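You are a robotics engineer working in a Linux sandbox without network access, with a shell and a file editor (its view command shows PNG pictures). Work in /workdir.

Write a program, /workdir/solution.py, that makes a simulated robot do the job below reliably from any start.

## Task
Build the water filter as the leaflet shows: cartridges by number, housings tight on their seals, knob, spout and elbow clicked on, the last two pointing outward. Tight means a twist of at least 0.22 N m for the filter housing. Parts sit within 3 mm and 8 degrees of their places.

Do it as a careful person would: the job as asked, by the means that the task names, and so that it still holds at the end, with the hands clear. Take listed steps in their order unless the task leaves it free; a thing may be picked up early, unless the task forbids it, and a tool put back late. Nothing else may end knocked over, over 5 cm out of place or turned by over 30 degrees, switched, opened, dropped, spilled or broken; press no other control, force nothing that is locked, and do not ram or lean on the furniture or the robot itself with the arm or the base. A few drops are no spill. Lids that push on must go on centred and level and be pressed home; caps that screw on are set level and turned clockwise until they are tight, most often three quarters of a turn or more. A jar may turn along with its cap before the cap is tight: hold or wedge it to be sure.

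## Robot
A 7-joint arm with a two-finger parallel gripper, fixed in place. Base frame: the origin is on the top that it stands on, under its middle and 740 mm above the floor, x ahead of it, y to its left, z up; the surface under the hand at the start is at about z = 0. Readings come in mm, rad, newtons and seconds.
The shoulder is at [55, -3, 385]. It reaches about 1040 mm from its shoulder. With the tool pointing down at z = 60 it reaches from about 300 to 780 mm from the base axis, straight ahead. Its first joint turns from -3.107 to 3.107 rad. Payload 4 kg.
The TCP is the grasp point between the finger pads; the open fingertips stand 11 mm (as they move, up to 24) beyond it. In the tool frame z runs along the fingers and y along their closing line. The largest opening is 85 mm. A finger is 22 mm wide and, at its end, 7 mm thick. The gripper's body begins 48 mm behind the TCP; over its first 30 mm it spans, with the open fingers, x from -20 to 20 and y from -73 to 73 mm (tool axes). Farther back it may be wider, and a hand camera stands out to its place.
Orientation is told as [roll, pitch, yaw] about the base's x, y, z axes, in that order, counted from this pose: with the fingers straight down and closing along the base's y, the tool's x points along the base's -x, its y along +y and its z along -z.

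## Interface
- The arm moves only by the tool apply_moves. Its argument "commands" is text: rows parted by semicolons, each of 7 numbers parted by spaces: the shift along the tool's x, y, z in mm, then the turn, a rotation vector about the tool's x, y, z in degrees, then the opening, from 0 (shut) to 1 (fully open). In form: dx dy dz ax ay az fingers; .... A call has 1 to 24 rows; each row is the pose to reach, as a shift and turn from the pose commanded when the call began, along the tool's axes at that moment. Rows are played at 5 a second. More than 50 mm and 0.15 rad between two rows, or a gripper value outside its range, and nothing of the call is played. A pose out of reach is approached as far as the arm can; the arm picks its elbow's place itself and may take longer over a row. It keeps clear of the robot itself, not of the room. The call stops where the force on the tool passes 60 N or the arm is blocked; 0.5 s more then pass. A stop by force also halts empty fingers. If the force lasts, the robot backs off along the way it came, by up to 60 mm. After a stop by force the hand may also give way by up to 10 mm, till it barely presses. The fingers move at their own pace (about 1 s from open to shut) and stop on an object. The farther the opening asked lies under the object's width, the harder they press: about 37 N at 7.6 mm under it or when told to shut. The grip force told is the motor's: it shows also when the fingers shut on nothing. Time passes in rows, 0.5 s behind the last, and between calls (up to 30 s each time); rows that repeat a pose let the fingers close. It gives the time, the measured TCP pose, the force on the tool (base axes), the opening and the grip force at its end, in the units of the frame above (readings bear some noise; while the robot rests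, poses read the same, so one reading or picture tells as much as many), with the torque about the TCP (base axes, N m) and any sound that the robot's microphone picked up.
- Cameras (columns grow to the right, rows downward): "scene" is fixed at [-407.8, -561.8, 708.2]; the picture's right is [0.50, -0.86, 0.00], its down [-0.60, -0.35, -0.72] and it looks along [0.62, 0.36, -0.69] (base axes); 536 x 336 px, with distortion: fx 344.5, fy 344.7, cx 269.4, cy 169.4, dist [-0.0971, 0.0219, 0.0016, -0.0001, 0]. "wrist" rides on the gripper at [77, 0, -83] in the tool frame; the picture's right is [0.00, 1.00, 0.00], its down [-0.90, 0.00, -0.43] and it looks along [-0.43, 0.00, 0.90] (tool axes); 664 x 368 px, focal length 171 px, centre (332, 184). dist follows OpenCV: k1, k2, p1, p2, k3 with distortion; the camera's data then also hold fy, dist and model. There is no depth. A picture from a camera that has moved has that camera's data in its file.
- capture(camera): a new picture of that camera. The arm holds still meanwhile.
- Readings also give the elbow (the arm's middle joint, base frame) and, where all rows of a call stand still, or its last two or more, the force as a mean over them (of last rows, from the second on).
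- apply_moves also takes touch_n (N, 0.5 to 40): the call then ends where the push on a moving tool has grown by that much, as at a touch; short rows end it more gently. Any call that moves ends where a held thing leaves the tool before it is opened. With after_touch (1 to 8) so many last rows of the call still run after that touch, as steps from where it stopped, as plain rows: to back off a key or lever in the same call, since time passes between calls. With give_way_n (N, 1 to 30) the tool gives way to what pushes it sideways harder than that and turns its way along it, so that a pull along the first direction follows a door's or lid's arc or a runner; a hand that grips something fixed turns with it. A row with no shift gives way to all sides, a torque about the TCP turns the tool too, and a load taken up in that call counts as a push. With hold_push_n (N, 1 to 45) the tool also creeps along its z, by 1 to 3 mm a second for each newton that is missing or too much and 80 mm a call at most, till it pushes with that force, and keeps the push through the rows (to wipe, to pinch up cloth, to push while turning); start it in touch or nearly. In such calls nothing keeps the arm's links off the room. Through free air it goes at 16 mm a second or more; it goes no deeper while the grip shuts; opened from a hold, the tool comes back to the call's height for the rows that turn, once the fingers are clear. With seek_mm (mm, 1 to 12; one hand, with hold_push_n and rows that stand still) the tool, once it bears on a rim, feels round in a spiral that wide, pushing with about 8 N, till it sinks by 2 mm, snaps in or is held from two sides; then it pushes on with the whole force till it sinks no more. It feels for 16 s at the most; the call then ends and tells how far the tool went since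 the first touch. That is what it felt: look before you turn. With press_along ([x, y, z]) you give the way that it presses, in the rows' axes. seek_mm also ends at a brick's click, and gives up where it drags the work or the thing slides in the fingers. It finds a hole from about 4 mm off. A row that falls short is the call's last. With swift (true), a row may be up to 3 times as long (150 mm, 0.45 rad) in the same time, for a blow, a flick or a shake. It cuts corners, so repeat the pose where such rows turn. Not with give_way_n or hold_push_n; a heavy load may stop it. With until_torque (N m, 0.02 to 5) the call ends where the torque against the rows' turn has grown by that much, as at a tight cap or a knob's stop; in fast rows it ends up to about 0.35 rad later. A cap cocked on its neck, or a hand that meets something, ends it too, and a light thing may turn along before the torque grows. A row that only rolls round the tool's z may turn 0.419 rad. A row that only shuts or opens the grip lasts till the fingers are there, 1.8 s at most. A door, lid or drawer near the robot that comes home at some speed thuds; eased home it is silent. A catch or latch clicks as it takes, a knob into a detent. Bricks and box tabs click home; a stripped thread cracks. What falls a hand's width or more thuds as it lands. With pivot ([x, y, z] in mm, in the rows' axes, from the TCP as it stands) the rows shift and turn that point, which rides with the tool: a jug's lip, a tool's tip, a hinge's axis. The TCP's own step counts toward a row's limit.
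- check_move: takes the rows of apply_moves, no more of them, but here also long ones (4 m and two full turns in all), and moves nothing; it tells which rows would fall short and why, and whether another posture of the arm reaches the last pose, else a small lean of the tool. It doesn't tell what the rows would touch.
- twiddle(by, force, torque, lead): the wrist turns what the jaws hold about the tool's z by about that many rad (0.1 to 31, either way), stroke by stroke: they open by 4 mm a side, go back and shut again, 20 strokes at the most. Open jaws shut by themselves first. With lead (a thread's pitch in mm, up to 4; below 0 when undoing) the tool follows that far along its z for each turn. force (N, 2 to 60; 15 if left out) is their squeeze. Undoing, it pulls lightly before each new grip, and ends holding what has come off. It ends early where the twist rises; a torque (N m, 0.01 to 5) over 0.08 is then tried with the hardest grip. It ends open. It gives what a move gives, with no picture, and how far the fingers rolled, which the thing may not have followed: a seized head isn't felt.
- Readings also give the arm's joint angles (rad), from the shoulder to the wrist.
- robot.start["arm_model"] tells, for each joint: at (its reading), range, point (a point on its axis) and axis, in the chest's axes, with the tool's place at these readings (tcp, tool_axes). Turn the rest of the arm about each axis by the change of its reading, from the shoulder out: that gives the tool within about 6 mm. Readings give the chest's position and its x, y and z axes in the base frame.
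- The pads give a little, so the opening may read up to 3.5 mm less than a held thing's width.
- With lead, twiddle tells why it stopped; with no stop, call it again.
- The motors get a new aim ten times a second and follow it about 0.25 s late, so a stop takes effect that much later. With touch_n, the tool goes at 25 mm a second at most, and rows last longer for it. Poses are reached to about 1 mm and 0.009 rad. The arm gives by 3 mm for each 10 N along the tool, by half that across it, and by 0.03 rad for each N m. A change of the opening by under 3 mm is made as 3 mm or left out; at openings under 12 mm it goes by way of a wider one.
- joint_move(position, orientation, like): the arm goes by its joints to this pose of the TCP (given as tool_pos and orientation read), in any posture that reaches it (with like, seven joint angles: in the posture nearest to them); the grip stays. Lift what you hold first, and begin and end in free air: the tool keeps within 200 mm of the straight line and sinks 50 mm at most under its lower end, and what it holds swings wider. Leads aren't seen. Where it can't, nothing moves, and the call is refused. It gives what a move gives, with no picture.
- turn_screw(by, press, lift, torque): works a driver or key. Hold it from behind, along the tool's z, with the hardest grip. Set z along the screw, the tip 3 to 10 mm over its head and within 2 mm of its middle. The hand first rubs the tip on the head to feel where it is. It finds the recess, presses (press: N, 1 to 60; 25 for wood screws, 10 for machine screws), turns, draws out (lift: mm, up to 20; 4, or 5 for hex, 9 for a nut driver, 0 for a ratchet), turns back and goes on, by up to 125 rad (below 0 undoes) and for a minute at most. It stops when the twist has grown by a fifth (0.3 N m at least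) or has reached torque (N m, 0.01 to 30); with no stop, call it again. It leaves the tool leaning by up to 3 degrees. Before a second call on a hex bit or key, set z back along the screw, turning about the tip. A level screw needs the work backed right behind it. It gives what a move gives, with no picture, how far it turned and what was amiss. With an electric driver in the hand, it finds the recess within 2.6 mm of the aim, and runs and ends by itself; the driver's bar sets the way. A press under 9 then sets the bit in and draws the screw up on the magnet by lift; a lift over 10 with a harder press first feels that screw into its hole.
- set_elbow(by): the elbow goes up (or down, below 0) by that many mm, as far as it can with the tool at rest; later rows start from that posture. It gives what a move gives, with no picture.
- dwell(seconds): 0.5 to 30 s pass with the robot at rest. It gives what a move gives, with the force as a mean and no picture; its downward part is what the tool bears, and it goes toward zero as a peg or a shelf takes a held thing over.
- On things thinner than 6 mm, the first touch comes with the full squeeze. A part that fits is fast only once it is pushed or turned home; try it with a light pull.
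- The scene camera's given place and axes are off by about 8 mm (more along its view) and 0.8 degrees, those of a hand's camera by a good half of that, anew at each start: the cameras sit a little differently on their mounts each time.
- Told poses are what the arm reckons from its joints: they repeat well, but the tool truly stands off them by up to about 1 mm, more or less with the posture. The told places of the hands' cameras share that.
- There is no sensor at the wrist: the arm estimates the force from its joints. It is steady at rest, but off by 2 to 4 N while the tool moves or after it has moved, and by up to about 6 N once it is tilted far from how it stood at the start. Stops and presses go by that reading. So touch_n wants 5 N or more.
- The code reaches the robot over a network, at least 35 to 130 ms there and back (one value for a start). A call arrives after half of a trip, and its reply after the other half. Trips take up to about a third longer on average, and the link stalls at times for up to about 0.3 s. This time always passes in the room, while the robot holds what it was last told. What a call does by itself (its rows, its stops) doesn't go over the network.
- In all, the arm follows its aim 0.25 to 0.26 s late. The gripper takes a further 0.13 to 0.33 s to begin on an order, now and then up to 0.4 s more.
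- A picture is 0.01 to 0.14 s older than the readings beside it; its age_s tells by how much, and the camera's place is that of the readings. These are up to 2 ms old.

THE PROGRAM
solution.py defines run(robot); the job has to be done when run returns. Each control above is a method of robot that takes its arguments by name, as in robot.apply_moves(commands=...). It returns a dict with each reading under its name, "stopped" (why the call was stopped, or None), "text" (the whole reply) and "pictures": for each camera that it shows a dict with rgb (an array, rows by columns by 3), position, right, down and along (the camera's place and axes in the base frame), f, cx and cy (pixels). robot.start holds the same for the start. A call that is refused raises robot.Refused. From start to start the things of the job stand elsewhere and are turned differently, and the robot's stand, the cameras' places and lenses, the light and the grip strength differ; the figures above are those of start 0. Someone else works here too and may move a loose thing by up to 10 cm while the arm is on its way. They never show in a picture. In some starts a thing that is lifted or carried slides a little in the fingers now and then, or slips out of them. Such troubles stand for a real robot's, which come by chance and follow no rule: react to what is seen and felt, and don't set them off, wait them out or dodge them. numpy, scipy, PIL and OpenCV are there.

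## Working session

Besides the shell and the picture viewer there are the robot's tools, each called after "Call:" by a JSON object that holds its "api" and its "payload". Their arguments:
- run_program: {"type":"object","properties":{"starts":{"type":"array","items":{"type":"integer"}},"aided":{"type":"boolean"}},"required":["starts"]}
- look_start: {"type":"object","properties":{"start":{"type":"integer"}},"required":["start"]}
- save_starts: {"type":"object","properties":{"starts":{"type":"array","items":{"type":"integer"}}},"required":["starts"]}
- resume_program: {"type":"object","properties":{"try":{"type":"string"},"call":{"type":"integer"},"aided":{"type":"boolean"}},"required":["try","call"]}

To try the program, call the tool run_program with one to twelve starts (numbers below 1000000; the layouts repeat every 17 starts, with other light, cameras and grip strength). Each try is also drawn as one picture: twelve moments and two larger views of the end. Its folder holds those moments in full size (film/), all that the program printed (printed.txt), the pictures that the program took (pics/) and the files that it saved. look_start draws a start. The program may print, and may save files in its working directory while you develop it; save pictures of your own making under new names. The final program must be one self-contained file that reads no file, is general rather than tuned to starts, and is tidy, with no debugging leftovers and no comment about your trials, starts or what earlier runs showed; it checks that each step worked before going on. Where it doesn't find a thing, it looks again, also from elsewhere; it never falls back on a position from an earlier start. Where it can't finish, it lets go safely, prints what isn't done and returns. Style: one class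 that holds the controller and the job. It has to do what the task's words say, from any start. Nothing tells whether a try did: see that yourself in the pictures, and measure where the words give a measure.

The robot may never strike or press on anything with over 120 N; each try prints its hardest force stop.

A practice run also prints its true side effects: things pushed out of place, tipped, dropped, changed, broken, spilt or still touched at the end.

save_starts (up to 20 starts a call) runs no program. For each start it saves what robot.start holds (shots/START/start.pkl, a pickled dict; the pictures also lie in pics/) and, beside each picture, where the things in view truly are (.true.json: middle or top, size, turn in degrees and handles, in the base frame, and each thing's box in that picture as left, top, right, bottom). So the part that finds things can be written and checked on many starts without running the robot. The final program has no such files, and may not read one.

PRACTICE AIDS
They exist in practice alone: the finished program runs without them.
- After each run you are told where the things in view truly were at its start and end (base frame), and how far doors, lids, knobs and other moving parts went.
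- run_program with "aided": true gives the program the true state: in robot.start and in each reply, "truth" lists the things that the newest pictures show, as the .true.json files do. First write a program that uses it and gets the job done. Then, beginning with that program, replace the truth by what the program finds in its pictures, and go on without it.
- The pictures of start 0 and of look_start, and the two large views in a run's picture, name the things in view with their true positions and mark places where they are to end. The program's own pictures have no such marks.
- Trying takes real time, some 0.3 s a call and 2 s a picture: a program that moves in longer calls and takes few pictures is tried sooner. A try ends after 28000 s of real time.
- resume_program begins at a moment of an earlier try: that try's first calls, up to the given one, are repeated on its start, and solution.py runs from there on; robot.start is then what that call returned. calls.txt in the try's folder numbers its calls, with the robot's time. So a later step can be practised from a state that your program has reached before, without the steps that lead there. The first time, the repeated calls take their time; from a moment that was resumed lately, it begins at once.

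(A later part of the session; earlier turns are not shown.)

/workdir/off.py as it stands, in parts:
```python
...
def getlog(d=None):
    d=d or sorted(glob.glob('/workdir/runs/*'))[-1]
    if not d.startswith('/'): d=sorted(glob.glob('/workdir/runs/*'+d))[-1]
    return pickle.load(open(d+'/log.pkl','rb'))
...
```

```bash
cd /workdir && cat src/c_see.py src/d_find.py
```

```text
# ---------------------------------------------------------------------------- pictures


def colour_gain(images):
    """Factors for red, green and blue that make white neutral and the table's green 1."""
    rgb = np.concatenate([image[:200:4, ::4].reshape(-1, 3) for image in images]) + 4.0
    warmth = np.log(rgb[:, 0] / rgb[:, 2])
    pale = rgb[(abs(warmth - 0.1) < 0.22) & (rgb.max(1) < 245)]
    pale = pale[pale[:, 1] > np.percentile(pale[:, 1], 85)]
    white = np.median(pale / pale[:, 1:2], 0)
    wood = rgb[warmth - np.log(white[0] / white[2]) > 0.42]
    return 1 / (white * np.percentile(wood[:, 1], 60))


def colour_maps(image, gain):
    """The balanced picture, and for each colour how much (0 to 1) each pixel has of it."""
    rgb = ((image + 4.0) * gain).astype(np.float32)
    r, g, b = np.moveaxis(np.log(cv2.GaussianBlur(rgb, (0, 0), 0.6) + 0.03), 2, 0)
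    red = ramp(r - 2 * g + b, 0.08, 0.3) * ramp(r - b, 0.25, 0.4)
    green = ramp(np.minimum(g - r, g - b), 0.05, 0.2)
    blue = ramp(b - r, 0.12, 0.4) * ramp(b - g, 0.0, 0.12)
    grey = ramp(r - b, 0.38, 0.2) * ramp(b - r, 0.35, 0.15) * (1 - green)
    return dict(rgb=rgb, red=red, green=green, blue=blue, grey=grey,
                wood=ramp(r - b, 0.24, 0.38) * (1 - red) * ramp(g, -1.7, -1.2),
                white=grey * ramp(b, -0.45, -0.05),
                black=ramp(r, -0.15, -0.5) * ramp(r - b, 0.5, 0.3) * (1 - green) * (1 - blue))


def make_view(picture, gap):
    """A picture with its camera's pose; `clear` is 1 where the fingers are not in the way."""
    told = pose_of(picture['position'])
    axes = np.array([picture['right'], picture['down'], picture['along']]).T
    told[:3, :3] = Rotation.from_matrix(axes).as_matrix()
    view = Record(image=picture['rgb'], told=told, tool=told @ np.linalg.inv(CAMERA), gap=gap,
                  f=picture['f'], centre=np.array([picture['cx'], picture['cy']]) - 0.5, maps=None)
    return mounted(view, np.eye(4))


def mounted(view, mount):
    """Corrects a view for how the camera truly sits on its mount."""
    view.pose = view.told @ mount
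    view.clear = np.zeros(view.image.shape[:2], np.float32)
    view.clear[1:-1, 1:-1] = 1
    for low, high in hand_boxes(view.gap)[:9]:
        corners = carried(view.tool, lattice(*zip(low, high)).reshape(-1, 3))
        cv2.fillConvexPoly(view.clear, cv2.convexHull(project(view, corners).round().astype(np.int32)), 0)
    view.clear = cv2.erode(view.clear, np.ones((5, 5)))
    return view


def unmasked(view):
    """The view with the pixels around the fingers."""
    return Record(**{**vars(view), 'clear': np.ones_like(view.clear)})


def project(view, points, pose=None):
    q = local(view.pose if pose is None else pose, points)
    pixels = q[..., :2] / np.maximum(q[..., 2:], 1.0) * view.f + view.centre
    return np.where(q[..., 2:] > 1, np.clip(pixels, -5000, 5000), -5000)


def sample(image, pixels):
    """An image's values at any array of pixels, 0 outside it."""
    flat = pixels.reshape(-1, 2).astype(np.float32)
    grid = np.resize(flat, (len(flat) // 512 + 1, 512, 2))
    values = cv2.remap(image, grid, None, cv2.INTER_LINEAR).reshape((-1,) + image.shape[2:])
    return values[:len(flat)].reshape(pixels.shape[:-1] + image.shape[2:])


def seen(views, points, *colours):
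    """For each colour, its mean over the views at these points; steep, near views count most."""
    total, sums = 1e-3, [0.0] * len(colours)
    for view in views:
        pixels = project(view, points)
        way = view.pose[:3, 3] - points
        weight = sample(view.clear, pixels) * (way[..., 2] / length(way)) ** 3 * 400 / length(way)
        total = total + weight
        sums = [s + weight * sample(view.maps[c], pixels) for s, c in zip(sums, colours)]
    return [s / np.maximum(total, 0.3) for s in sums]


def find_edges(view, pixels, normals, colour, reach):
    """Where, within reach along the outward normals, the colour ends; and which were found."""
    steps = np.arange(-reach - 2.5, reach + 2.51, 0.5)
    path = pixels[:, None] + normals[:, None] * steps[:, None]
    slope = length(ndimage.gaussian_filter1d(sample(view.maps['rgb'], path), 1.3, 1, 1))
    share = sample(view.maps[colour], path)
    before, at, after = slope[:, 3:-5], slope[:, 4:-4], slope[:, 5:-3]
    fall = (share[:, :-8] - share[:, 8:]) * (at >= before) * (at >= after)
    rows = np.arange(len(pixels))
    best = np.argmax(fall * np.sqrt(at), 1)
    before, at, after = before[rows, best], at[rows, best], after[rows, best]
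    offset = steps[best + 4] + 0.25 * (before - after) / np.minimum(before - 2 * at + after, -1e-9)
    found = pixels + normals * np.clip(offset, -reach - 1, reach + 1)[:, None]
    return found, (fall[rows, best] > 0.3) & (sample(view.clear, found) > 0.99)


def match_outline(view, outline, reach):
    """Pairs an outline, pieces of (colour, points, tangents, inner point), with a view's edges."""
    pairs, count = [np.zeros((0, 7))], 0
    for colour, points, tangents, inner in outline:
        pixels = project(view, points)
        normals = unit((project(view, points + 0.1 * tangents) - pixels)[:, ::-1] * [1, -1])
        normals *= np.sign(((pixels - project(view, inner)) * normals).sum(1))[:, None]
        shown = sample(view.clear, pixels) > 0.99
        if shown.any():
            found, good = find_edges(view, pixels[shown], normals[shown], colour, reach)
            pairs.append(np.hstack([points[shown], found, normals[shown]])[good])
            count += shown.sum()
    pairs = np.vstack(pairs)
    return Record(view=view, points=pairs[:, :3], pixels=pairs[:, 3:5], normals=pairs[:, 5:],
                  count=count)


def misses(matches, motion, mount=None):
    """How many pixels each matched point lies off its edge after a motion of the thing."""
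    return np.concatenate([
        ((project(m.view, carried(motion, m.points), None if mount is None else m.view.told @ mount)
          - m.pixels) * m.normals).sum(1) for m in matches])


def base_outline(pose, view, density=1):
    """The rounded upper edges of the base where they stand out against what is behind."""
    eye, pieces = local(pose, view.pose[:3, 3]), []
    core = BASE_SIZE * [0.5, 0.5, 1] - BASE_ROUNDING
    for axis, count in ((0, 28), (1, 56)):
        along = np.eye(3)[1 - axis]
        for out in (np.eye(3)[axis], -np.eye(3)[axis]):
            middle = (out + [0, 0, 1]) * core
            if (eye - middle) @ out < 0:
                normal = unit(np.cross(along, eye - middle))
                middle = middle + BASE_ROUNDING * normal * np.sign(normal @ out)
                points = middle + np.linspace(-1, 1, count * density)[:, None] * along * (core - 5)
                pieces.append(('white', carried(pose, points), pose[:3, 1 - axis],
                               carried(pose, middle - 10 * out)))
    return pieces


def pad_outline(view):
    """The inner edges of the fully open pads, along their ends and their far sides."""
    tool, pieces = view.told @ np.linalg.inv(CAMERA), []
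    for y in (-42.7, 42.7):
        for ends in (((-7, y, 10), (4, y, 10)), ((-11, y, 4), (-11, y, -14))):
            points = carried(tool, np.linspace(*ends, 3))
            pieces.append(('black', points, points[1] - points[0], carried(tool, (0, y, -8))))
    return pieces


def search_white(views, height, area, half, yaws, zones):
    """The best (score, pose) of a flat pattern; zones gives its white and its other points."""
    step = 4
    grid = carried(area, lattice(*[np.arange(-h, h + 1, step) for h in half], [height])[:, :, 0])
    white = seen(views, grid, 'white')[0].astype(np.float32)
    patch = lattice(*[np.arange(-240, 241, step)] * 2, [0])[:, :, 0]
    guesses = []
    for yaw in yaws:
        inside, around = zones(*local(standing(0, 0, 0, yaw), patch).transpose(2, 0, 1)[:2])
        score = cv2.filter2D(white, -1, inside / inside.sum() - around / around.sum())
        guesses.append((score.max(), *grid.reshape(-1, 3)[score.argmax(), :2], yaw))
    score, x, y, yaw = max(guesses)
    return score, standing(x, y, 0, yaw + yaw_of(area))


def search_base(views):
    """The rough pose of the white slab with three blue spigots, or None."""
    def zones(x, y):
        beyond = np.maximum(abs(x) - BASE_SIZE[0] / 2, abs(y) - BASE_SIZE[1] / 2)
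        return (beyond < 0) & (beyond > -25), (beyond > 0) & (beyond < 25)

    score, pose = search_white(views, BASE_SIZE[2], standing(250, 0), (650, 850),
                               np.arange(0, PI, 0.05), zones)
    spigots = np.vstack([circle(3, 62, 6) + (*socket, 0) for socket in SOCKETS])
    poses = [pose, pose @ standing(0, 0, 0, PI)]
    blue = [seen(views, carried(pose, spigots), 'blue')[0].mean() for pose in poses]
    DBG('base', score, blue)
    return poses[np.argmax(blue)] if score > 0.45 and abs(blue[0] - blue[1]) > 0.08 else None


def search_leaflet(views, base):
    """The middle of the leaflet's foot edge behind the base, with y toward its back, or None."""
    def zones(x, y):
        beyond = np.maximum(abs(x) - LEAFLET_WIDTH / 2, -y)
        return (beyond < 0) & (beyond > -20) & (y < 70), (beyond > 0) & (beyond < 20) & (y < 70)

    score, pose = search_white(views, 0, base @ standing(0, 260), (460, 220),
                               np.arange(-0.7, 0.7, 0.025), zones)
    DBG('leaflet', score)
    return pose if score > 0.45 else None


def calibrate(views, base):
    """The camera's true seat on its mount and the base's pose, from the base's and pads' edges."""
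    mount, values = np.eye(4), np.zeros(9)
    spread = np.array([50, 50, 0.5, 15, 15, 15, 0.025, 0.025, 0.025])

    def unpack(v):
        return base @ standing(v[0], v[1], 0, v[2]), pose_of(v[3:6], v[6:])

    def errors(v):
        new_pose, new_mount = unpack(v)
        return np.r_[misses(matches, new_pose @ np.linalg.inv(pose), new_mount),
                     misses(pads, np.eye(4), new_mount), v / spread]

    pose = base
    for reach in (12, 8, 4, 2, 1.5):
        matches = [match_outline(view, base_outline(pose, view), reach) for view in views]
        pads = [match_outline(unmasked(view), pad_outline(view) if reach < 3 else [], reach)
                for view in views]
        result = least_squares(errors, values, loss='cauchy', f_scale=reach / 5, x_scale=spread)
        values = result.x
        pose, mount = unpack(values)
        views = [mounted(view, mount) for view in views]
    support = (abs(result.fun[:-9]) < 1).sum() / max(1, sum(m.count for m in matches + pads))
    DBG(values[3:6], np.degrees(values[6:]), support, np.median(abs(result.fun)))
    return mount, pose, support

def hulls_of(rods, pose, view):
    """The outline of each rod in a picture."""
    ring, hulls = circle(1, count=32)[:, :2], []
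    for piece in rods:
        rims = [end + piece.radius * ring @ piece.sides for end in (piece.start, piece.end)]
        hulls.append(cv2.convexHull(project(view, carried(pose, np.vstack(rims))).astype(np.float32)))
    return hulls


def masked(view, world, target=None):
    """The view without the pixels of the parts that may hide a target part, or of all parts."""
    def distance(part):
        return length(part.pose[:2, 3] - view.pose[:2, 3])

    shapes = [(RODS[part.kind], part.pose) for part in world.parts
              if target is None or distance(part) < distance(target) - 10]
    if target is not None and target.kind == 'seal':
        shapes.append((NECKS, world.base))
    clear = np.ones_like(view.clear)
    for rods, pose in shapes:
        if local(view.pose, pose[:3, 3])[2] > 40:
            for hull in hulls_of(rods, pose, view):
                cv2.fillConvexPoly(clear, hull.round().astype(np.int32), 0)
    return Record(**{**vars(view), 'clear': view.clear * cv2.erode(clear, np.ones((3, 3)))})


def part_outline(kind, pose, view):
    """The coloured stretches of a part's silhouette."""
    eye, hulls = local(pose, view.pose[:3, 3]), hulls_of(RODS[kind], pose, view)
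    pieces = []
    for piece, own in zip(RODS[kind], hulls):
        if piece.colour is None:
            continue
        points, tangents = [], []
        outward = circle(1, count=int(piece.radius * 3))[:, :2] @ piece.sides
        for end, facing in ((piece.start, -piece.axis), (piece.end, piece.axis)):
            edge = outward[(outward @ (eye - end) > piece.radius) != (facing @ (eye - end) > 0)]
            points += list(end + piece.radius * edge)
            tangents += list(np.cross(edge, piece.axis))
        across = piece.sides @ (eye - piece.start)
        if length(across) > piece.radius:
            seen_length = piece.length * length(across) / length(eye - piece.start)
            for sign in (-1, 1):
                angle = np.arctan2(*across[::-1]) + sign * np.arccos(piece.radius / length(across))
                flank = piece.start + piece.radius * np.array([np.cos(angle), np.sin(angle)]) @ piece.sides
                for t in np.linspace(0, piece.length, int(seen_length / 2) + 2)[1:-1]:
                    points.append(flank + t * piece.axis)
                    tangents.append(piece.axis)
        if points:
            points = carried(pose, points)
            outer = [all(cv2.pointPolygonTest(hull, tuple(pixel), True) < 0.05
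                         for hull in hulls if hull is not own) for pixel in project(view, points)]
            pieces.append((piece.colour, points[outer], np.array(tangents)[outer] @ pose[:3, :3].T,
                           carried(pose, (piece.start + piece.end) / 2)))
    return pieces


def fit(views, kind, pose, spread, reaches=(5, 2.5, 1.5), frame=None):
    """Moves a thing until its outline lies on the views' edges.

    spread tells how far it may shift along and turn about the axes of frame (upright axes
    through the thing if left out). Gives the pose and the share of the outline that was found.
    """
    frame = pose_of(pose[:3, 3]) if frame is None else frame
    spread = np.r_[spread, 0.4]
    free = np.flatnonzero(spread)
    start, values = np.linalg.inv(frame) @ pose, np.zeros(len(free))

    def unpack(v):
        full = np.zeros(7)
        full[free] = v * spread[free]
        return frame @ pose_of(full[:3], full[3:6]) @ start, full[6]

    def errors(v):
        new_pose, blur = unpack(v)
        return np.r_[misses(matches, new_pose @ np.linalg.inv(pose)) + blur, v * 0.7]

    for reach in reaches:
        matches = [match_outline(view, base_outline(pose, view, 3) if kind == 'base'
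                                 else part_outline(kind, pose, view), reach) for view in views]
        result = least_squares(errors, values, loss='soft_l1', f_scale=reach / 5, xtol=1e-4)
        values = result.x
        pose = unpack(values)[0]
    return pose, (abs(result.fun[:-len(free)]) < 1).sum() / max(20, sum(m.count for m in matches))


def top_view_probes(kind, rest):
    """Points on and just beside a resting part as seen from above: (point, colour, weight)."""
    points, colours = skin(RODS[kind], 1.0)
    points = carried(rest, points)
    corner = points[:, :2].min(0) - 12
    cells = ((points[:, :2] - corner) / 2).round().astype(int)
    top = np.full(cells.max(0) + 7, -1)
    order = np.argsort(points[:, 2])
    top[tuple(cells[order].T)] = order
    gap, nearest = ndimage.distance_transform_edt(top < 0, return_indices=True)
    depth = ndimage.distance_transform_edt(top >= 0)
    top = top[tuple(nearest)]
    probes = []
    for zone, sign in (((depth > 1) & (depth < 4), 1), ((gap > 1) & (gap < 4), -1)):
        spots = np.argwhere(zone & colours[top].astype(bool))
        spots = spots[np.argsort(np.arange(len(spots)) * 0.618 % 1)[:48]]
        probes += [((*(corner + 2 * spot), points[top[tuple(spot)], 2]), colours[top[tuple(spot)]],
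                    sign / len(spots)) for spot in spots]
    return probes


def search_part(views, kind, rest, area, half, count, turns):
    """The likeliest poses, as (score, pose), of a part that rests so within half around area."""
    step, layer, rim = 2, 7, 70
    grid = carried(area, lattice(*[np.arange(-h, h + 1, step) for h in half], [0])[:, :, 0])
    probes, layers = top_view_probes(kind, rest), {}
    for point, colour, _ in probes:
        level = round(point[2] / layer)
        if (level, colour) not in layers:
            share = seen(views, grid + (0, 0, level * layer), colour)[0]
            layers[level, colour] = np.pad(share.astype(np.float32), rim, 'edge')
    best, best_yaw = np.full(grid.shape[:2], -1.0), np.zeros(grid.shape[:2])
    for yaw in np.arange(turns) * 2 * PI / turns:
        cells = carried(standing(0, 0, 0, yaw), [probe[0] for probe in probes])[:, :2] / step + rim
        score = sum(weight * layers[round(point[2] / layer), colour][i:i + len(grid), j:j + len(grid[0])]
                    for (point, colour, weight), (i, j) in zip(probes, cells.round().astype(int)))
        best_yaw[score > best] = yaw
        best = np.maximum(best, score)
    found = []
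    for _ in range(count):
        peak = np.unravel_index(best.argmax(), best.shape)
        found.append((best[peak], standing(*grid[peak], best_yaw[peak] + yaw_of(area)) @ rest))
        best[length(grid - grid[peak]) < 25] = -1
    return found


def nearest_views(views, point, count=5):
    showing = [view for view in views if sample(view.clear, project(view, point)) > 0]
    return sorted(showing, key=lambda view: length(view.pose[:3, 3] - point))[:count]


def is_taken(world, kind, pose):
    """Whether a part at this pose would lie inside something known."""
    points = carried(pose, skin(RODS[kind], 6)[0])
    if (points[:, 2] < fixed_heights(world, points) - 6).mean() > 0.2:
        return True
    return any(distance_to_rods(RODS[other.kind], local(other.pose, points)).min() < -2.2
               for other in world.parts if (kind == 'seal') == (other.kind == 'seal'))


def find_parts(views, world, kind, count, rests):
    """Adds to the world up to count parts of a kind that the views show resting in these ways."""
    guesses = []
    for rest in rests:
        turns = 36 if kind in POINTING or 0.1 < tilt_of(rest) < 3 else 1
        for score, pose in search_part(views, kind, rest, world.base @ standing(-40, 20), (540, 330),
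                                       count + 7, turns):
            near = nearest_views(views, middle_of(kind, pose))
            if score > 0.2 and near and not is_taken(world, kind, pose):
                pose, support = fit(near, kind, pose, (8, 8, 0, 0, 0, 0.3 * (turns > 1)), (3, 1.5))
                guesses.append((score + support, pose))
    found = 0
    for merit, pose in sorted(guesses, key=lambda guess: -guess[0]):
        if merit > 0.7 and not is_taken(world, kind, pose):
            if merit < 1 or found >= count: DBG('guess', kind, merit, pose[:3, 3], found < count)
            if found < count:
                world.parts.append(Record(kind=kind, pose=pose, seat=None))
                found += 1
    return found


def find_clutter(views, world):
    """Heights of whatever else may stand about: columns where no view sees the table."""
    grid = MAP_POINTS[2::4, 2::4]
    heights = np.zeros(grid.shape[:2], np.float32)
    known = cv2.dilate(known_heights(world), np.ones((17, 17)))[2::4, 2::4]
    rising = known == 0
    for z in np.arange(10, LEAFLET_HEIGHT, 20):
        rising[rising] = seen(views, grid[rising] + (0, 0, z), 'wood')[0] < 0.12
        heights[rising] = z + 20
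    heights = cv2.morphologyEx(heights, cv2.MORPH_OPEN, np.ones((2, 2)))
    return cv2.resize(heights, None, fx=4, fy=4, interpolation=cv2.INTER_NEAREST)
```

```bash
cd /workdir && cat src/e_plan.py off.py
```

```text
# ---------------------------------------------------------------------------- planning

MAP_CORNER, MAP_STEP = np.array([-550.0, -950.0]), 2.5
MAP_POINTS = lattice(*[corner + MAP_STEP * np.arange(n) for corner, n in zip(MAP_CORNER, (640, 760))],
                     [0])[:, :, 0]
MARGINS = {2.5: 300.0, 5.0: 2.5, 10.0: 0.8, 15.0: 0.35, 25.0: 0.12}    # and the cost of entering each
TOO_DEAR = 100.0
DETOUR = 7.0                            # the cost of setting a part down to take it anew
RUN_IN = 35.0                           # how far the hand goes along its own axis to take a part
STROKE = PI / 2                         # of the hand, when it turns a housing
ALL_ROUND = range(0, 360, 10)
LEANS = (0, 6, 12, 18, 24, 30, 36, 42, 50)


def grip(point, width, bite, gap, price=0.0, turns=ALL_ROUND, leans=LEANS, rolls=(0,), rights=False):
    """A way to hold a part: the hand's poses in the part's axes, at angles in degrees.

    The pads close on the point, where the part has this width, and their tips reach past it
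    by the bite; gap is the opening on the way in. With rights, they roll the part upright
    between them as they close, so that it is held otherwise than it is taken.
    """
    def hand(turn, lean, roll):
        place = carried(standing(0, 0, 0, turn), point) if turns is ALL_ROUND else point
        return hand_pose(place, turn, lean, roll) @ pose_of((0, 0, bite - fingertip(width)))

    angles = np.radians([(turn, lean, roll) for roll in np.unique([rolls, np.negative(rolls)])
                         for lean in np.unique([leans, np.negative(leans)]) for turn in turns])
    return Record(point=point, depth=fingertip(width) - bite, width=width, gap=gap, prices=price + 30 * rights * abs(angles[:, 2]),
                  takes=np.array([hand(*three) for three in angles]),
                  holds=np.array([hand(*three) for three in angles * [1, 1, not rights]]))


CARTRIDGE_GRIPS = [grip((0, 0, 86), 34, 19, 52)]
GRIPS = dict(
    sediment=CARTRIDGE_GRIPS, carbon=CARTRIDGE_GRIPS, mineral=CARTRIDGE_GRIPS,
    seal=[grip((0, side, 2 + 0.19 * lean), 6, 2, 18, lean / 2, leans=(lean,))
          for side in (-24.6, 24.6) for lean in (0, 3, 6, 9, 12)],
    housing=[grip((0, 0, 106), 55, 13, 70)],
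    knob=[grip((0, 0, 16), 28, 11, 42), grip((0, 0, 18), 28, 7, 42, 1.0)],
    elbow=[grip((25, 0, 26), 16, 9, 32, 0.0, (0, 180), LEANS[:7], LEANS),
           grip((0, 0, 22), 26, 14, 40, 2.0, (-15, 0, 15, 165, 180, 195)),
           grip((8.5, 0, 26), 43, 9, 55, 3.0, (90, 270))],
    spout=[grip((3, 0, 106), 8, 19, 30, 0.0, (0, 180), LEANS[:7], LEANS[:4], rights=True),
           grip((7, 0, 117), 8, 12, 26, 2.0, (0, 180), LEANS[:7], LEANS[:4], rights=True),
           grip((14, 0, 124), 8, 10, 22, 4.0, (0, 180), LEANS[:7], LEANS[:5], rights=True)])


def fixed_heights(world, points):
    """The top of the filter's base, the leaflet or the robot's stand under each point."""
    flat = points * [1, 1, 0]
    heights = np.where(distance_to_box(*PLATE, flat + (0, 0, 80)) < -12, PLATE[1][2], 0.0)
    for column in (SHOULDER[:2], MAST):
        heights[length(flat[..., :2] - column) < 50] = 500
    on_base = local(world.base, flat)[..., :2]
    heights[(abs(on_base) < BASE_SIZE[:2] / 2).all(-1)] = DECK
    if world.leaflet is not None:
        x, y = np.moveaxis(local(world.leaflet, flat), -1, 0)[:2]
        sheet = (abs(x) < LEAFLET_WIDTH / 2 + 4) & (y > -4) & (y < 250)
        heights[sheet] = np.minimum((y[sheet] + 4) * LEAFLET_SLOPE, LEAFLET_HEIGHT)
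    return heights


def cells_of(points):
    cells = ((points[..., :2] - MAP_CORNER) / MAP_STEP).round().astype(int)
    return tuple(np.moveaxis(np.clip(cells, 0, np.array(MAP_POINTS.shape[:2]) - 1), -1, 0))


def known_heights(world, without=None):
    """A map of the tops of all known things but one."""
    heights = fixed_heights(world, MAP_POINTS).astype(np.float32)
    shapes = [(RODS[part.kind], part.pose) for part in world.parts if part is not without]
    if without is None or without.kind != 'seal':
        shapes.append((NECKS, world.base))
        heights = np.maximum(heights, 3)
    for rods, pose in shapes:
        points = carried(pose, skin(rods, 1.7)[0])
        np.maximum.at(heights, cells_of(points), points[:, 2])
    return heights


def ground_of(world, without=None):
    """The height maps that the hand has to stay above: known things by margin, and clutter."""
    def widened(heights, margin):
        size = 2 * round(margin / MAP_STEP) + 1
        return cv2.dilate(heights, cv2.getStructuringElement(cv2.MORPH_ELLIPSE, (size, size)))

    heights = known_heights(world, without)
    return Record(known={margin: widened(heights, margin) for margin in MARGINS},
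                  clutter=widened(world.clutter, 10))


def swept(poses, points):
    return points @ poses[:, :3, :3].transpose(0, 2, 1) + poses[:, None, :3, 3]


def pose_costs(ground, poses, gap, run_in=0.0):
    """How awkward each pose of the hand is; TOO_DEAR or more where it cannot be taken.

    The hand comes straight down, but for a last run-in along its own axis.
    """
    costs = np.full(len(poses), 100 * TOO_DEAR)
    good = in_reach(poses) & (poses[:, 2, 2] < -0.45)
    poses, shape = poses[good], hand_points(gap)
    wrist = wrist_of(poses)
    roll = wrap(yaw_of(poses) - np.arctan2(wrist[:, 1], wrist[:, 0]))
    cost = ((PI - tilt_of(poses)) / 0.2) ** 1.5 + 0.15 * roll ** 2 + ramp(length(wrist), 300, NEAREST)
    points = np.array([swept(poses, shape), swept(poses, shape - (0, 0, run_in))])
    cells, heights = cells_of(points), points[..., 2].copy()
    points[1, ..., 2] = np.maximum(heights[1], PLATE[1][2])
    to_plate = np.full(heights.shape, np.inf)
    close = points[..., 0] < PLATE[1][0] + max(MARGINS)
    to_plate[close] = distance_to_box(*PLATE, points[close])
    behind_tips = ramp(fingertip(gap) - shape[:, 2], 5, 40)
    for margin, price in MARGINS.items():
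        inside = (heights - margin * behind_tips < ground.known[margin][cells] - 0.01) | (to_plate < margin)
        cost += price * np.sqrt(inside.any(0).sum(1))
    costs[good] = cost + 0.5 * np.sqrt(np.minimum((heights < ground.clutter[cells] - 0.01).any(0).sum(1), 150))
    return costs


def free_spots(world, ground, part):
    """Poses to stand a part in: clear of things, amid where the parts first stood, and near it."""
    spots = carried(world.base, lattice(np.arange(-440, 441, 40), np.arange(-200, 201, 40), [0]))
    spots = np.vstack([part.pose[:3, 3] * [1, 1, 0], spots.reshape(-1, 3)])
    tops = np.maximum(ground.known[25.0], ground.clutter)
    crowded = (tops[cells_of(spots[:, None] + circle(28))] > 5).sum(1)
    outside = np.array([cv2.pointPolygonTest(world.field, tuple(spot[:2]), True) < -5 for spot in spots])
    remote = np.maximum(abs(length(spots[:, :2] - SHOULDER[:2]) - 450) - 110, 0)
    order = np.argsort(length(spots - part.pose[:3, 3]) + 4 * remote + 1000 * crowded + 5000 * outside)
    return np.array([standing(*spot, yaw) for spot in spots[order[:10]] for yaw in np.radians(ALL_ROUND[::3])])


def plan_carry(world, part, goal):
    """The cheapest grasp to take a part to its goal or, as a first stage, to a free spot.

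    A part that need not point may arrive turned about its axis.
    """
    ground, grips = ground_of(world, part), GRIPS[part.kind]
    grasps = [Record(grip=g, take=take, hold=hold) for g in grips for take, hold in zip(g.takes, g.holds)]
    picks = np.concatenate([g.prices + pose_costs(ground, part.pose @ g.takes, g.gap, RUN_IN)
                            for g in grips])
    puts = np.concatenate([g.prices + 2 * pose_costs(ground, goal @ g.holds, g.gap) for g in grips])
    arrivals = np.arange(len(grasps))
    if part.kind not in POINTING:
        count = len(ALL_ROUND)
        arrivals = np.repeat(arrivals[::count] + puts.reshape(-1, count).argmin(1), count)
    best = (picks + puts[arrivals]).argmin()
    plan = Record(part=part, cost=picks[best] + puts[arrivals[best]], spot=None,
                  turn=grasps[arrivals[best]].hold @ np.linalg.inv(grasps[best].hold), **vars(grasps[best]))
    if plan.cost > DETOUR + picks.min() + puts.min() and part.kind != 'seal':
        stages = free_spots(world, ground, part)

        def stage_costs(grasp):
            return pose_costs(ground, stages @ grasp.hold, grasp.grip.gap)

        onward = puts.min() + stage_costs(grasps[puts.argmin()]) + np.linspace(0, 1, len(stages))
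        for index in np.argsort(picks)[:6]:
            costs = DETOUR + picks[index] + stage_costs(grasps[index]) + onward
            if costs.min() < plan.cost:
                plan = Record(part=part, cost=costs.min(), spot=stages[costs.argmin()],
                              **vars(grasps[index]))
    return plan


def spaced(poses, stride):
    """Rows along a finely sampled path: about stride mm each, shorter toward both ends."""
    turns = Rotation.from_matrix(poses[:, :3, :3])
    strides = np.maximum(length(np.diff(poses[:, :3, 3], axis=0)) / stride,
                         (turns[:-1].inv() * turns[1:]).magnitude() / 0.13)
    along = np.r_[0, np.cumsum(strides + 1e-9)]
    count = int(np.ceil(along[-1] + 1.8))
    pace = np.minimum(1, 0.37 * np.minimum(np.arange(1, count + 1), np.arange(count, 0, -1)))
    stops = np.minimum(np.cumsum(pace) / pace.sum(), 1) * along[-1]
    places = np.transpose([np.interp(stops, along, poses[:, axis, 3]) for axis in range(3)])
    return [pose_of(place, turn) for place, turn in zip(places, Slerp(along, turns)(stops).as_rotvec())]


def arch(start, goal, height):
    """A path up to a height, round the robot at a distance from it, and down to the goal."""
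    first, last = to_polar(start), to_polar(goal)
    corners = np.array([first, first, first, last, last, last])
    corners[1:5, 2] = height
    if abs(first - last)[[0, 3]].max() > 0.4:
        corners[2:4, 1] = np.maximum(corners[2:4, 1], 340)
    legs = [np.linspace(a, b, 2 + int(abs((b - a) * [400, 1, 1, 150, 300, 300]).max() / 10))
            for a, b in zip(corners, corners[1:])]
    return np.array([start] + [from_polar(polar) for polar in np.vstack(legs)[1:-1]] + [goal])


def route(ground, start, goal, shape):
    """The lowest arch that keeps these points of the hand and its load clear."""
    for height in np.arange(max(start[2, 3], goal[2, 3]), 480, 15):
        path = arch(start, goal, height)
        points = swept(path[path[:, 2, 3] > height - 0.01], shape)
        cells = cells_of(points)
        tops = np.maximum(ground.known[15.0][cells], ground.clutter[cells])
        if (points[..., 2] > np.minimum(tops, LEAFLET_HEIGHT) + 18).all():
            break
    return path

def calibration_poses(base):
    """Poses of the hand low over the middle of the base, with the camera on four sides."""
    bearing = np.arctan2(*(base[:2, 3] - SHOULDER[:2])[::-1])
    return [hand_pose((*base[:2, 3], height), bearing + heading) @ pose_of((-30, 0, 0))
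            for heading, height in ((-2.4, 200), (-0.8, 165), (0.8, 200), (2.4, 165))]


def overlook(point, height):
    """A pose of the hand that has the camera over a point and the wrist at an easy distance."""
    offset, (x, y) = 120, point[:2] - SHOULDER[:2]
    headings = np.array([0, 1.3, 2.4])
    across, ahead = offset * np.sin(headings), offset * np.cos(headings)
    radii = np.sqrt(np.maximum(x * x + y * y - across ** 2, 0)) - ahead
    best = (abs(radii - 480) + 25 * headings).argmin()
    radius = np.clip(radii[best], 320, 640)
    bearing = np.arctan2(y, x) - np.arctan2(across[best], radius + ahead[best])
    return from_polar((np.clip(bearing, -2.3, 1.5), radius, height, headings[best], -0.2, 0))


def easiest(costs, poses, hand):
    return poses[(costs + 0.3 * abs(wrap(yaw_of(poses) - yaw_of(hand)))).argmin()]


def poses_onto(point, gap, leans):
    """Poses of the hand with the lowest edges of the fingertips level with a point, around it."""
    return np.array([hand_pose(point, heading, lean) @ pose_of((-11 * np.sign(lean), 0, -fingertip(gap)))
                     for lean in np.radians(np.unique([leans, np.negative(leans)]))
                     for heading in np.radians(ALL_ROUND)])


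def press_pose(world, part, hand):
    """The easiest pose with the shut fingertips on top of a part."""
    poses = poses_onto(carried(part.pose, (0, 0, HEIGHTS[part.kind])), 0, LEANS)
    return easiest(pose_costs(ground_of(world, part), poses, 0), poses, hand)


def straddle_pose(world, seal, hand, gap):
    """The easiest pose with a fingertip on either side of a seal's top."""
    poses = poses_onto(carried(seal.pose, (0, 0, HEIGHTS['seal'])), gap, LEANS[:4])
    return easiest(pose_costs(ground_of(world, seal), poses, gap), poses, hand)


def turning_pose(world, housing, hand):
    """The easiest grasp of a housing that allows a clockwise stroke."""
    poses = housing.pose @ GRIPS['housing'][0].holds
    costs = pose_costs(ground_of(world, housing), poses, GRIPS['housing'][0].gap).reshape(-1, len(ALL_ROUND))
    steps = round(STROKE / np.radians(ALL_ROUND.step))
    costs = np.max([np.roll(costs, step, 1) for step in range(steps + 1)], 0).ravel()
    return easiest(costs + 30 * (tilt_of(poses) < PI - 0.01), poses, hand)


def resting_place(world, load):
    """The easiest free place to stand the load."""
    ground = ground_of(world, load.part)
    spots = free_spots(world, ground, load.part)
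    return spots[pose_costs(ground, spots @ np.linalg.inv(load.in_hand), load.gap).argmin()]


def move_base(world, pose):
    world.base = pose
    for part in world.parts:
        if part.seat is not None:
            part.pose = pose @ part.seat


import glob,pickle,sys,time
VERB=[1]
def DBG(*a):
    if VERB[0]: print('   ',*[np.round(x,2) if not isinstance(x,str) else x for x in a])
for f in sorted(glob.glob('/workdir/src/*.py')): exec(compile(open(f).read(),f,'exec'))
np.set_printoptions(precision=2,suppress=True,linewidth=220)
STARTS=[0,18]+list(range(2,17))
def load(s):
    V,T=pickle.load(open(f'/workdir/data/s{s}.pkl','rb'))
    views=[make_view(c,85) for _,c in V]; g=colour_gain([v.image for v in views[:11]])
    for v,(t,_) in zip(views,V): v.maps=colour_maps(v.image,g); v.tag=t
    return views,T
def tiles(ims,n):
    ims=list(ims)
    while len(ims)%n: ims.append(ims[0]*0)
    return np.vstack([np.hstack(ims[i:i+n]) for i in range(0,len(ims),n)])
def loadc(s):
    V,T=load(s); m,q=pickle.load(open('/workdir/data/cal.pkl','rb'))[s]
    for v in V: mounted(v,m)
    return V,T,q
COL=dict(wood=(20,60,110),white=(255,255,255),blue=(255,80,0),green=(0,255,0),red=(0,0,255),black=(160,0,160))
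def comp(M): return np.clip(sum(m[...,None]*np.array(c) for m,c in zip(M,COL.values())),0,255).astype(np.uint8)
NAME={'filter housing':'housing','mineral cartridge':'mineral','sediment cartridge':'sediment','carbon cartridge':'carbon','housing seal':'seal','flow knob':'knob','inlet elbow':'elbow','gooseneck spout':'spout'}
def tpose(t):
    k=NAME[t['name']]; p=standing(*t['centre'][:2],t['foot_top_z'][0],np.radians(t['yaw']))
    return k,(p@standing(8.5,0,0,PI) if k=='elbow' else p@standing(-19.5,0) if k=='spout' else p)
def tparts(T): return [tpose(t) for t in T if t['name'] in NAME]
def crop(v,k,pose,size=300,draw=True):
    P=np.vstack([carried(pose,e+circle(r.radius,0,24)[:,:2]@r.sides) for r in RODS[k] for e in (r.start,r.end)]); uv=project(v,P)
    c=(uv.max(0)+uv.min(0))/2; s=size/((uv.max(0)-uv.min(0)).max()*1.15+8)
    M=np.array([[s,0,size/2-s*c[0]],[0,s,size/2-s*c[1]]]); im=cv2.warpAffine(np.ascontiguousarray(v.image[:,:,::-1]),M,(size,size),flags=cv2.INTER_CUBIC)
    if draw:
        for p in (uv-c)*s+size/2: cv2.circle(im,(int(round(p[0])),int(round(p[1]))),1,(0,255,255),-1)
    return im
def getlog(d=None):
    d=d or sorted(glob.glob('/workdir/runs/*'))[-1]
    if not d.startswith('/'): d=sorted(glob.glob('/workdir/runs/*'+d))[-1]
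    return pickle.load(open(d+'/log.pkl','rb'))
def meas(r):
    T=pose_of(r['tool_pos']); T[:3,:3]=Rotation.from_euler('xyz',r['orientation']).as_matrix()*[-1,1,-1]; return T
def SIX(T): return np.r_[T[:3,3],Rotation.from_matrix(T[:3,:3]).as_rotvec(degrees=True)]
def pic(L,i):
    p=dict(L[i-1][2]['pictures']['wrist']); p['rgb']=cv2.imdecode(p['rgb'],1); return p
def show(specs,box=(232,100,432,300),z=2,n=3,g=1):
    ims=[]
    for L,i in specs:
        im=cv2.resize(pic(L,i)['rgb'][box[1]:box[3],box[0]:box[2],::-1],None,fx=z,fy=z,interpolation=cv2.INTER_CUBIC); im=(255*(im/255.)**g).astype(np.uint8); cv2.putText(im,str(i),(3,14),0,.5,(0,255,255)); ims.append(im)
    cv2.imwrite('/workdir/v/a.png',tiles(ims,n))
```

```bash
cd /workdir && for s in 2 4 7 10; do echo "#### $s"; cut -c1-200 runs/020_start$s/o.txt | tail -n +4 | head -48; done
```

```text
#### 2
 51 guess knob 0.79 [863.6 -221.2 0] 0
 51 guess elbow 0.75 [867.5 -220.6 0] 0
 51 guess spout 0.88 [-10.3 -155.7 0] 1
 51 plan seal 0 [0 24.6 2] [-0.82 505.6 40.7 0.05 0 0] 1
 53 locate seal 0.97 true [0.2 0.2 0.5] tilt 0 
 55 locate seal 0.92 true [0 0.2 0.5] tilt 0 
 62 load seal 0.75 [2.1 0 1.4 -4.6 -1] true [1.2 -0.5 1.3] tilt 3 
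 62 base 0.93 [0.17 -0.12]
 71 seated -0.97 true [0.4 1.3 0.5] tilt 0
 71 plan seal 0 [0 24.6 2] [-0.72 576.5 40.7 -0.05 0 0] 1
 73 locate seal 0.86 true [0.5 0.9 0.5] tilt 0 
 75 locate seal 0.88 true [0.4 1 0.5] tilt 0 
 82 load seal 0.77 [1.9 0 1.2 -2.8 0.2] true [1.7 0 0.7] tilt 0 
 82 base 0.98 [-0.01 0.24]
 91 seated -0.57 true [-0.1 1.3 0.5] tilt 0
 91 plan seal 0.25 [0 24.6 2] [-0.95 450 40.7 -0.16 0 0] 1
 93 locate seal 0.92 true [0.7 0.8 -0.5] tilt 0 
 95 locate seal 0.9 true [0.4 0.8 -0.5] tilt 0 
102 load seal 0.81 [1.5 0 2.5 -1.9 0.3] true [0.3 0.3 0.3] tilt 1 
102 base 1 [0.11 0.33]
110 TEXT apply_moves stopped in row 2: the held thing left the tool; the commanded pose is now the measured one
Trouble: stopped in row 2: the held thing left the tool; the commanded pose is now the measured one
111 TROUBLE 0 [272.4 -267.5 74.9] [357 -258 45] tilt 0; [442 -249 45] tilt 0; [274 -268 45] tilt 0;
136 leaflet 0.82
136 guess knob 0.85 [863.2 -221.4 -0] 0
136 guess elbow 0.73 [866.2 -218.8 -0] 0
136 guess spout 0.95 [-10.1 -156.2 -0] 1
Trouble: no seal was found
137 TROUBLE 1 [699.8 -53.3 340] [357 -258 45] tilt 0; [442 -249 45] tilt 0; [274 -268 45] tilt 0;
163 leaflet 0.82
163 guess knob 0.84 [863.5 -221.1 -0] 0
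163 guess elbow 0.74 [866.1 -219.2 -0] 0
163 guess spout 0.93 [-10.2 -156.1 -0] 1
Trouble: no seal was found
164 TROUBLE 2 [700.1 -53.6 339.4] [357 -258 45] tilt 0; [442 -249 45] tilt 0; [274 -268 45] tilt 0;
Traceback (most recent call last):
  File "solution.py", line 1406, in run
    try: _run(Proxy(robot))
         ~~~~^^^^^^^^^^^^^^
  File "solution.py", line 1362, in run
    FilterBuilder(robot).build()
    ~~~~~~~~~~~~~~~~~~~~~~~~~~^^
  File "solution.py", line 1356, in build
    self.do_step(kind, seat)
    ~~~~~~~~~~~~^^^^^^^^^^^^
  File "solution.py", line 1351, in do_step
    raise RuntimeError(f'the {kind} could not be fitted')
RuntimeError: the seal could not be fitted
#### 4
 52 guess elbow 0.71 [475.8 -403.5 0] 0
 52 plan seal 0.03 [0 -24.6 2] [-0.04 462 40.7 0.05 0 0] 1
 55 locate seal 0.96 true [0.2 0.4 0.5] tilt 0 
 57 locate seal 0.92 true [0.2 0.3 0.5] tilt 0 
 64 load seal 0.83 [0.4 0 2.4 2 -1.1] true [-0.5 0.5 0.8] tilt 1 
 64 base 1 [-0.41 -0.25]
 73 seated 11.7 true [0.6 0.5 0.5] tilt 0
Trouble: the seal does not lie round its neck
 74 TROUBLE 0 [352.1 -37.3 139.7] [464 78 19] tilt 0; [353 -37 45] tilt 0; [577 -63 19] tilt 0;
100 leaflet 0.86
100 guess elbow 0.87 [494.6 198.3 -0] 0
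100 guess elbow 0.83 [474.6 -402.9 -0] 0
100 plan seal 0.03 [0 24.6 2] [0.25 413.2 40.7 -0.07 0 0] 1
103 locate seal 0.96 true [0.7 1.2 0.5] tilt 0 
105 locate seal 0.91 true [0.7 1.3 0.5] tilt 0 
112 load seal 0.78 [-1 0 0.6 -1.2 -0.8] true [-0.6 0.4 1.6] tilt 0 
112 base 0.98 [-0.04 -0.2]
120 TEXT apply_moves stopped in row 3: the held thing left the tool; the commanded pose is now the measured one
Trouble: stopped in row 3: the held thing left the tool; the commanded pose is now the measured one
121 TROUBLE 1 [351.5 -37.7 94.8] [352 -37 50] tilt 0; [353 -38 45] tilt 0; [577 -63 19] tilt 0;
146 leaflet 0.85
146 guess elbow 0.93 [494.9 198.3 -0] 0
146 plan seal 0.03 [0 24.6 2] [-0.07 518.5 40.7 0.08 0 0] 1
149 locate seal 0.97 true [1.2 0.5 0.5] tilt 0 
151 locate seal 0.83 true [1.2 0.6 0.5] tilt 0 
158 load seal 0.76 [-0.1 0 0.1 -1.9 -0.2] true [0.5 1 0.8] tilt 1 
158 base 0.99 [0.04 0.06]
167 seated 9.53 true [0.7 -0.4 0.5] tilt 0
Trouble: the seal does not lie round its neck
168 TROUBLE 2 [352.5 -37.6 137.7] [352 -37 50] tilt 0; [353 -38 45] tilt 0; [352 -37 55] tilt 0;
Traceback (most recent call last):
  File "solution.py", line 1406, in run
    try: _run(Proxy(robot))
         ~~~~^^^^^^^^^^^^^^
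  File "solution.py", line 1362, in run
    FilterBuilder(robot).build()
    ~~~~~~~~~~~~~~~~~~~~~~~~~~^^
  File "solution.py", line 1356, in build
    self.do_step(kind, seat)
    ~~~~~~~~~~~~^^^^^^^^^^^^
  File "solution.py", line 1351, in do_step
    raise RuntimeError(f'the {kind} could not be fitted')
RuntimeError: the seal could not be fitted

END calls 168 cpu 40 time 302.4
#### 7
 54 guess housing 0.71 [188.9 23.5 0] 0
 54 guess knob 0.79 [219.1 764.2 0] 0
 54 guess elbow 0.76 [217.3 766.6 0] 0
 54 guess elbow 0.75 [211.1 883.1 0] 0
 54 plan seal 0.01 [0 24.6 2] [0.61 401.3 40.7 0.2 0 0] 1
 56 locate seal 0.96 true [0.6 0.5 0.5] tilt 0 
 58 locate seal 0.93 true [0.5 0.4 0.5] tilt 0 
 65 load seal 0.82 [-0 0 -0 -3.4 -1.3] true [0.7 -0.1 2] tilt 4 
 65 base 1 [0.18 0.11]
 74 seated 0.03 true [0 -0.5 0.5] tilt 0
 74 plan seal 0 [0 24.6 2] [0.41 365.5 40.7 0.05 0 0] 1
 76 locate seal 0.95 true [1.3 -0.7 0.5] tilt 0 
 78 locate seal 0.92 true [1.1 -0.7 0.5] tilt 0 
 85 load seal 0.78 [0 -0 0 -0.9 1.7] true [1.4 -0.2 0.9] tilt 0 
 85 base 1 [-0 -0.03]
 94 seated 9.73 true [0.9 0.1 8.5] tilt 16
Trouble: the seal does not lie round its neck
 95 TROUBLE 0 [275 261.8 137.9] [404 304 18] tilt 0; [295 344 45] tilt 0; [276 262 53] tilt 16;
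121 leaflet 0.83
121 guess knob 0.83 [219.4 764.1 0] 0
121 guess elbow 0.83 [210.2 883 0] 0
121 guess elbow 0.79 [218.4 768.8 0] 0
121 plan seal 0.01 [0 -24.6 2] [0.68 467.6 40.7 0.31 0 0] 1
123 locate seal 0.96 true [0.4 -0.4 -0.5] tilt 0 
125 locate seal 0.84 true [0.3 -0.3 -0.5] tilt 0 
132 load seal 0.71 [1.1 -0 2.1 2.4 0.4] true [-0.1 0.1 1.6] tilt 2 
132 base 1 [0.37 0.32]
141 seated 4.63 true [-0.3 -0.5 0.5] tilt 0
Trouble: the seal does not lie round its neck
142 TROUBLE 1 [275.6 261 132.9] [275 261 50] tilt 0; [295 344 45] tilt 0; [275 261 45] tilt 0;
168 leaflet 0.82
168 guess knob 0.86 [219.2 764.3 0] 0
168 guess elbow 0.83 [164.7 -129.1 0] 0
168 guess elbow 0.82 [218.1 769 0] 0
Trouble: no seal was found
169 TROUBLE 2 [169.8 493.7 340.7] [275 261 50] tilt 0; [295 344 45] tilt 0; [275 261 45] tilt 0;
Traceback (most recent call last):
  File "solution.py", line 1406, in run
    try: _run(Proxy(robot))
         ~~~~^^^^^^^^^^^^^^
  File "solution.py", line 1362, in run
    FilterBuilder(robot).build()
    ~~~~~~~~~~~~~~~~~~~~~~~~~~^^
  File "solution.py", line 1356, in build
    self.do_step(kind, seat)
    ~~~~~~~~~~~~^^^^^^^^^^^^
  File "solution.py", line 1351, in do_step
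    raise RuntimeError(f'the {kind} could not be fitted')
#### 10
 52 guess knob 0.84 [767.2 455.2 0] 0
 52 guess elbow 0.81 [949.2 254.5 0] 0
 52 guess elbow 0.72 [769 456.7 0] 0
 52 plan seal 0 [0 24.6 2] [0.07 530.1 40.7 0.01 0 0] 1
 54 locate seal 0.96 true [0.6 0.3 0.5] tilt 0 
 56 locate seal 0.94 true [0.8 0.4 0.5] tilt 0 
 63 load seal 0.75 [2.7 -0 3.9 -2.9 1.1] true [0.7 -0.4 1.3] tilt 2 
 63 base 0.86 [-0.01 -0.01]
 72 seated -0.57 true [0.9 -0.1 0.5] tilt 0
 72 plan seal 0 [0 24.6 2] [-0.22 414.1 40.7 0.13 0 0] 1
 74 locate seal 0.99 true [0.4 0.8 0.5] tilt 0 
 76 locate seal 0.91 true [0.2 0.7 0.5] tilt 0 
 83 load seal 0.82 [0.1 -0 0.9 -1.5 -0.3] true [-0.7 -0 0.5] tilt 1 
 83 base 0.99 [0 -0.13]
 92 seated -0.17 true [-0.4 0.5 0.5] tilt 0
 92 plan seal 0.34 [0 24.6 2] [-0.06 465 40.7 0.14 0 0] 1
 94 locate seal 0.95 true [0.7 1.1 0.5] tilt 0 
 96 locate seal 0.9 true [0.7 1.1 0.5] tilt 0 
103 load seal 0.78 [1.5 -0 0.2 -1.8 1.2] true [1.2 -0.2 0.8] tilt 0 
103 base 1 [-0.43 0.67]
111 TEXT apply_moves stopped in row 2: the held thing left the tool; the commanded pose is now the measured one
Trouble: stopped in row 2: the held thing left the tool; the commanded pose is now the measured one
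112 TROUBLE 0 [331.1 27 91] [478 120 45] tilt 0; [337 23 45] tilt 0; [407 72 45] tilt 0;
138 leaflet 0.81
138 guess knob 0.85 [766.5 454.8 0] 0
138 guess elbow 0.85 [946.9 257 0] 0
138 guess elbow 0.77 [768 455.1 0] 0
Trouble: no seal was found
139 TROUBLE 1 [484 314.7 339.9] [478 120 45] tilt 0; [337 23 45] tilt 0; [407 72 45] tilt 0;
165 leaflet 0.81
165 guess knob 0.85 [766.3 455 0] 0
165 guess elbow 0.8 [950.4 255.1 0] 0
165 guess elbow 0.76 [768.6 456.4 0] 0
165 guess elbow 0.73 [474.6 -219.4 0] 0
Trouble: no seal was found
166 TROUBLE 2 [484 314.8 340.3] [478 120 45] tilt 0; [337 23 45] tilt 0; [407 72 45] tilt 0;
Traceback (most recent call last):
  File "solution.py", line 1406, in run
    try: _run(Proxy(robot))
         ~~~~^^^^^^^^^^^^^^
  File "solution.py", line 1362, in run
    FilterBuilder(robot).build()
    ~~~~~~~~~~~~~~~~~~~~~~~~~~^^
  File "solution.py", line 1356, in build
    self.do_step(kind, seat)
    ~~~~~~~~~~~~^^^^^^^^^^^^
  File "solution.py", line 1351, in do_step
    raise RuntimeError(f'the {kind} could not be fitted')
```

```bash
cd /workdir && cat > calls.py <<'E'
import sys
exec(open('/workdir/off.py').read())
def calls(d,a,b,w=90):
    S,L=getlog(d)
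    for i in range(a,b+1):
        n,k,r=L[i-1]
        if isinstance(r,str): print(i,n,r[:w]); continue
        if 'tool_pos' not in r: print(i,n); continue
        print(i,n[:5],{a:b for a,b in k.items() if a!='commands'} or '',k.get('commands','').count(';')+1,np.round(r['tool_pos'],1),'F',np.round(r['force'],0),'gap %.1f/%.0f'%(r['finger_gap'],r['finger_force']),str(r['stopped'] or '')[:w],r.get('heard') or '')
if __name__=='__main__': calls(sys.argv[1],int(sys.argv[2]),int(sys.argv[3]),int((sys.argv+[90])[4]))
E
python calls.py 020_start4 63 73 200; python calls.py 020_start4 113 120;  python calls.py 020_start7 86 94; python calls.py 020_start2 103 110
```

```text
63 apply  10 [352.5 -62.1 112.6] F [1. 0. 0.] gap 6.4/28  
64 capture
65 apply  3 [351.5 -62.  108.8] F [2. 0. 1.] gap 6.4/29  
66 apply {'touch_n': 7} 11 [352.  -61.5  84.7] F [ 1. -0.  2.] gap 6.4/28 stopped in row 11: the force on the tool changed by as much as was asked; the commanded pose now lies on the row's line, as far along as the tool got 
67 apply  2 [351.9 -61.5  84.6] F [ 1. -0.  1.] gap 14.7/0  
68 apply  3 [352.5 -61.1  99.6] F [ 0. -1. -1.] gap 14.7/0  
69 apply  2 [352.6 -61.1  99.6] F [ 0. -1. -1.] gap 48.6/0  
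70 apply  4 [352.4 -37.6  96.1] F [ 1. -1. -0.] gap 48.6/0  
71 apply {'touch_n': 10} 14 [352.2 -37.3  80.3] F [ 2. -1.  2.] gap 48.3/6 stopped in row 9: the force on the tool changed by as much as was asked; the commanded pose now lies on the row's line, as far along as the tool got 
72 apply  5 [352.1 -37.3 139.7] F [ 2.  0. -1.] gap 48.3/0  
73 capture
113 apply  2 [360.6 -14.3 111.6] F [1. 0. 0.] gap 6.4/8  
114 apply {'touch_n': 7} 11 [360.1 -15.1  85.4] F [ 2. -0.  1.] gap 6.4/9  
115 apply  2 [360.  -15.1  85.4] F [ 2. -0.  1.] gap 14.7/0  
116 apply  3 [361.  -14.7 100.4] F [ 0. -0. -1.] gap 14.7/0  
117 apply  2 [360.8 -14.7 100.4] F [ 1.  0. -1.] gap 48.6/0  
118 apply  4 [352.1 -37.9  96.7] F [ 1.  0. -1.] gap 48.6/0  
119 apply {'touch_n': 10} 14 [352.2 -37.9  73.4] F [ 0. -1.  1.] gap 46.1/14 stopped in row 12: the force on the tool changed by as much as was asked; the commanded po 
120 apply  5 [351.5 -37.7  94.8] F [ 2. -0. -2.] gap 49.6/0 stopped in row 3: the held thing left the tool; the commanded pose is now the measured one 
86 apply  2 [255.  275.6 111.3] F [ 2. -0.  0.] gap 6.4/33  
87 apply {'touch_n': 7} 11 [255.4 276.1  85.1] F [ 1. -0.  2.] gap 6.4/33  
88 apply  2 [255.4 276.1  85.1] F [ 1. -0.  2.] gap 14.7/0  
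89 apply  3 [255.  275.7 100.2] F [ 1. -1.  0.] gap 14.7/0  
90 apply  2 [255.  275.7 100.3] F [ 1. -1.  0.] gap 48.6/0  
91 apply  4 [275.4 261.9  96.6] F [2. 0. 1.] gap 48.6/0  
92 apply {'touch_n': 10} 14 [275.3 262.1  78.3] F [ 1. -1.  3.] gap 49.3/0 stopped in row 10: the force on the tool changed by as much as was asked; the commanded po 
93 apply  5 [275.  261.8 137.9] F [ 1. -0.  0.] gap 48.6/0  
94 capture
103 apply  3 [ 288.4 -250.5  109.1] F [-1.  2.  0.] gap 6.4/30  
104 apply {'touch_n': 7} 11 [ 287.4 -250.    84.2] F [-0.  1.  0.] gap 6.4/30 stopped in row 11: the force on the tool changed by as much as was asked; the commanded po 
105 apply  2 [ 288.3 -250.5   84.3] F [-0. -0. -1.] gap 14.7/0  
106 apply  3 [ 287.5 -250.3   99.3] F [ 0. -0. -2.] gap 14.7/0  
107 apply  2 [ 287.5 -250.3   99.2] F [-0. -0. -2.] gap 48.8/0  
108 apply  4 [ 272.6 -268.6   96. ] F [-1.  0.  1.] gap 48.8/0  
109 apply {'touch_n': 10} 14 [ 273.5 -268.4   68.6] F [-1.  1.  3.] gap 45.6/19 stopped in row 14: the force on the tool changed by as much as was asked; the commanded po 
110 apply  5 [ 272.4 -267.5   74.9] F [-1.  1. -0.] gap 49.6/0 stopped in row 2: the held thing left the tool; the commanded pose is now the measured one 
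```

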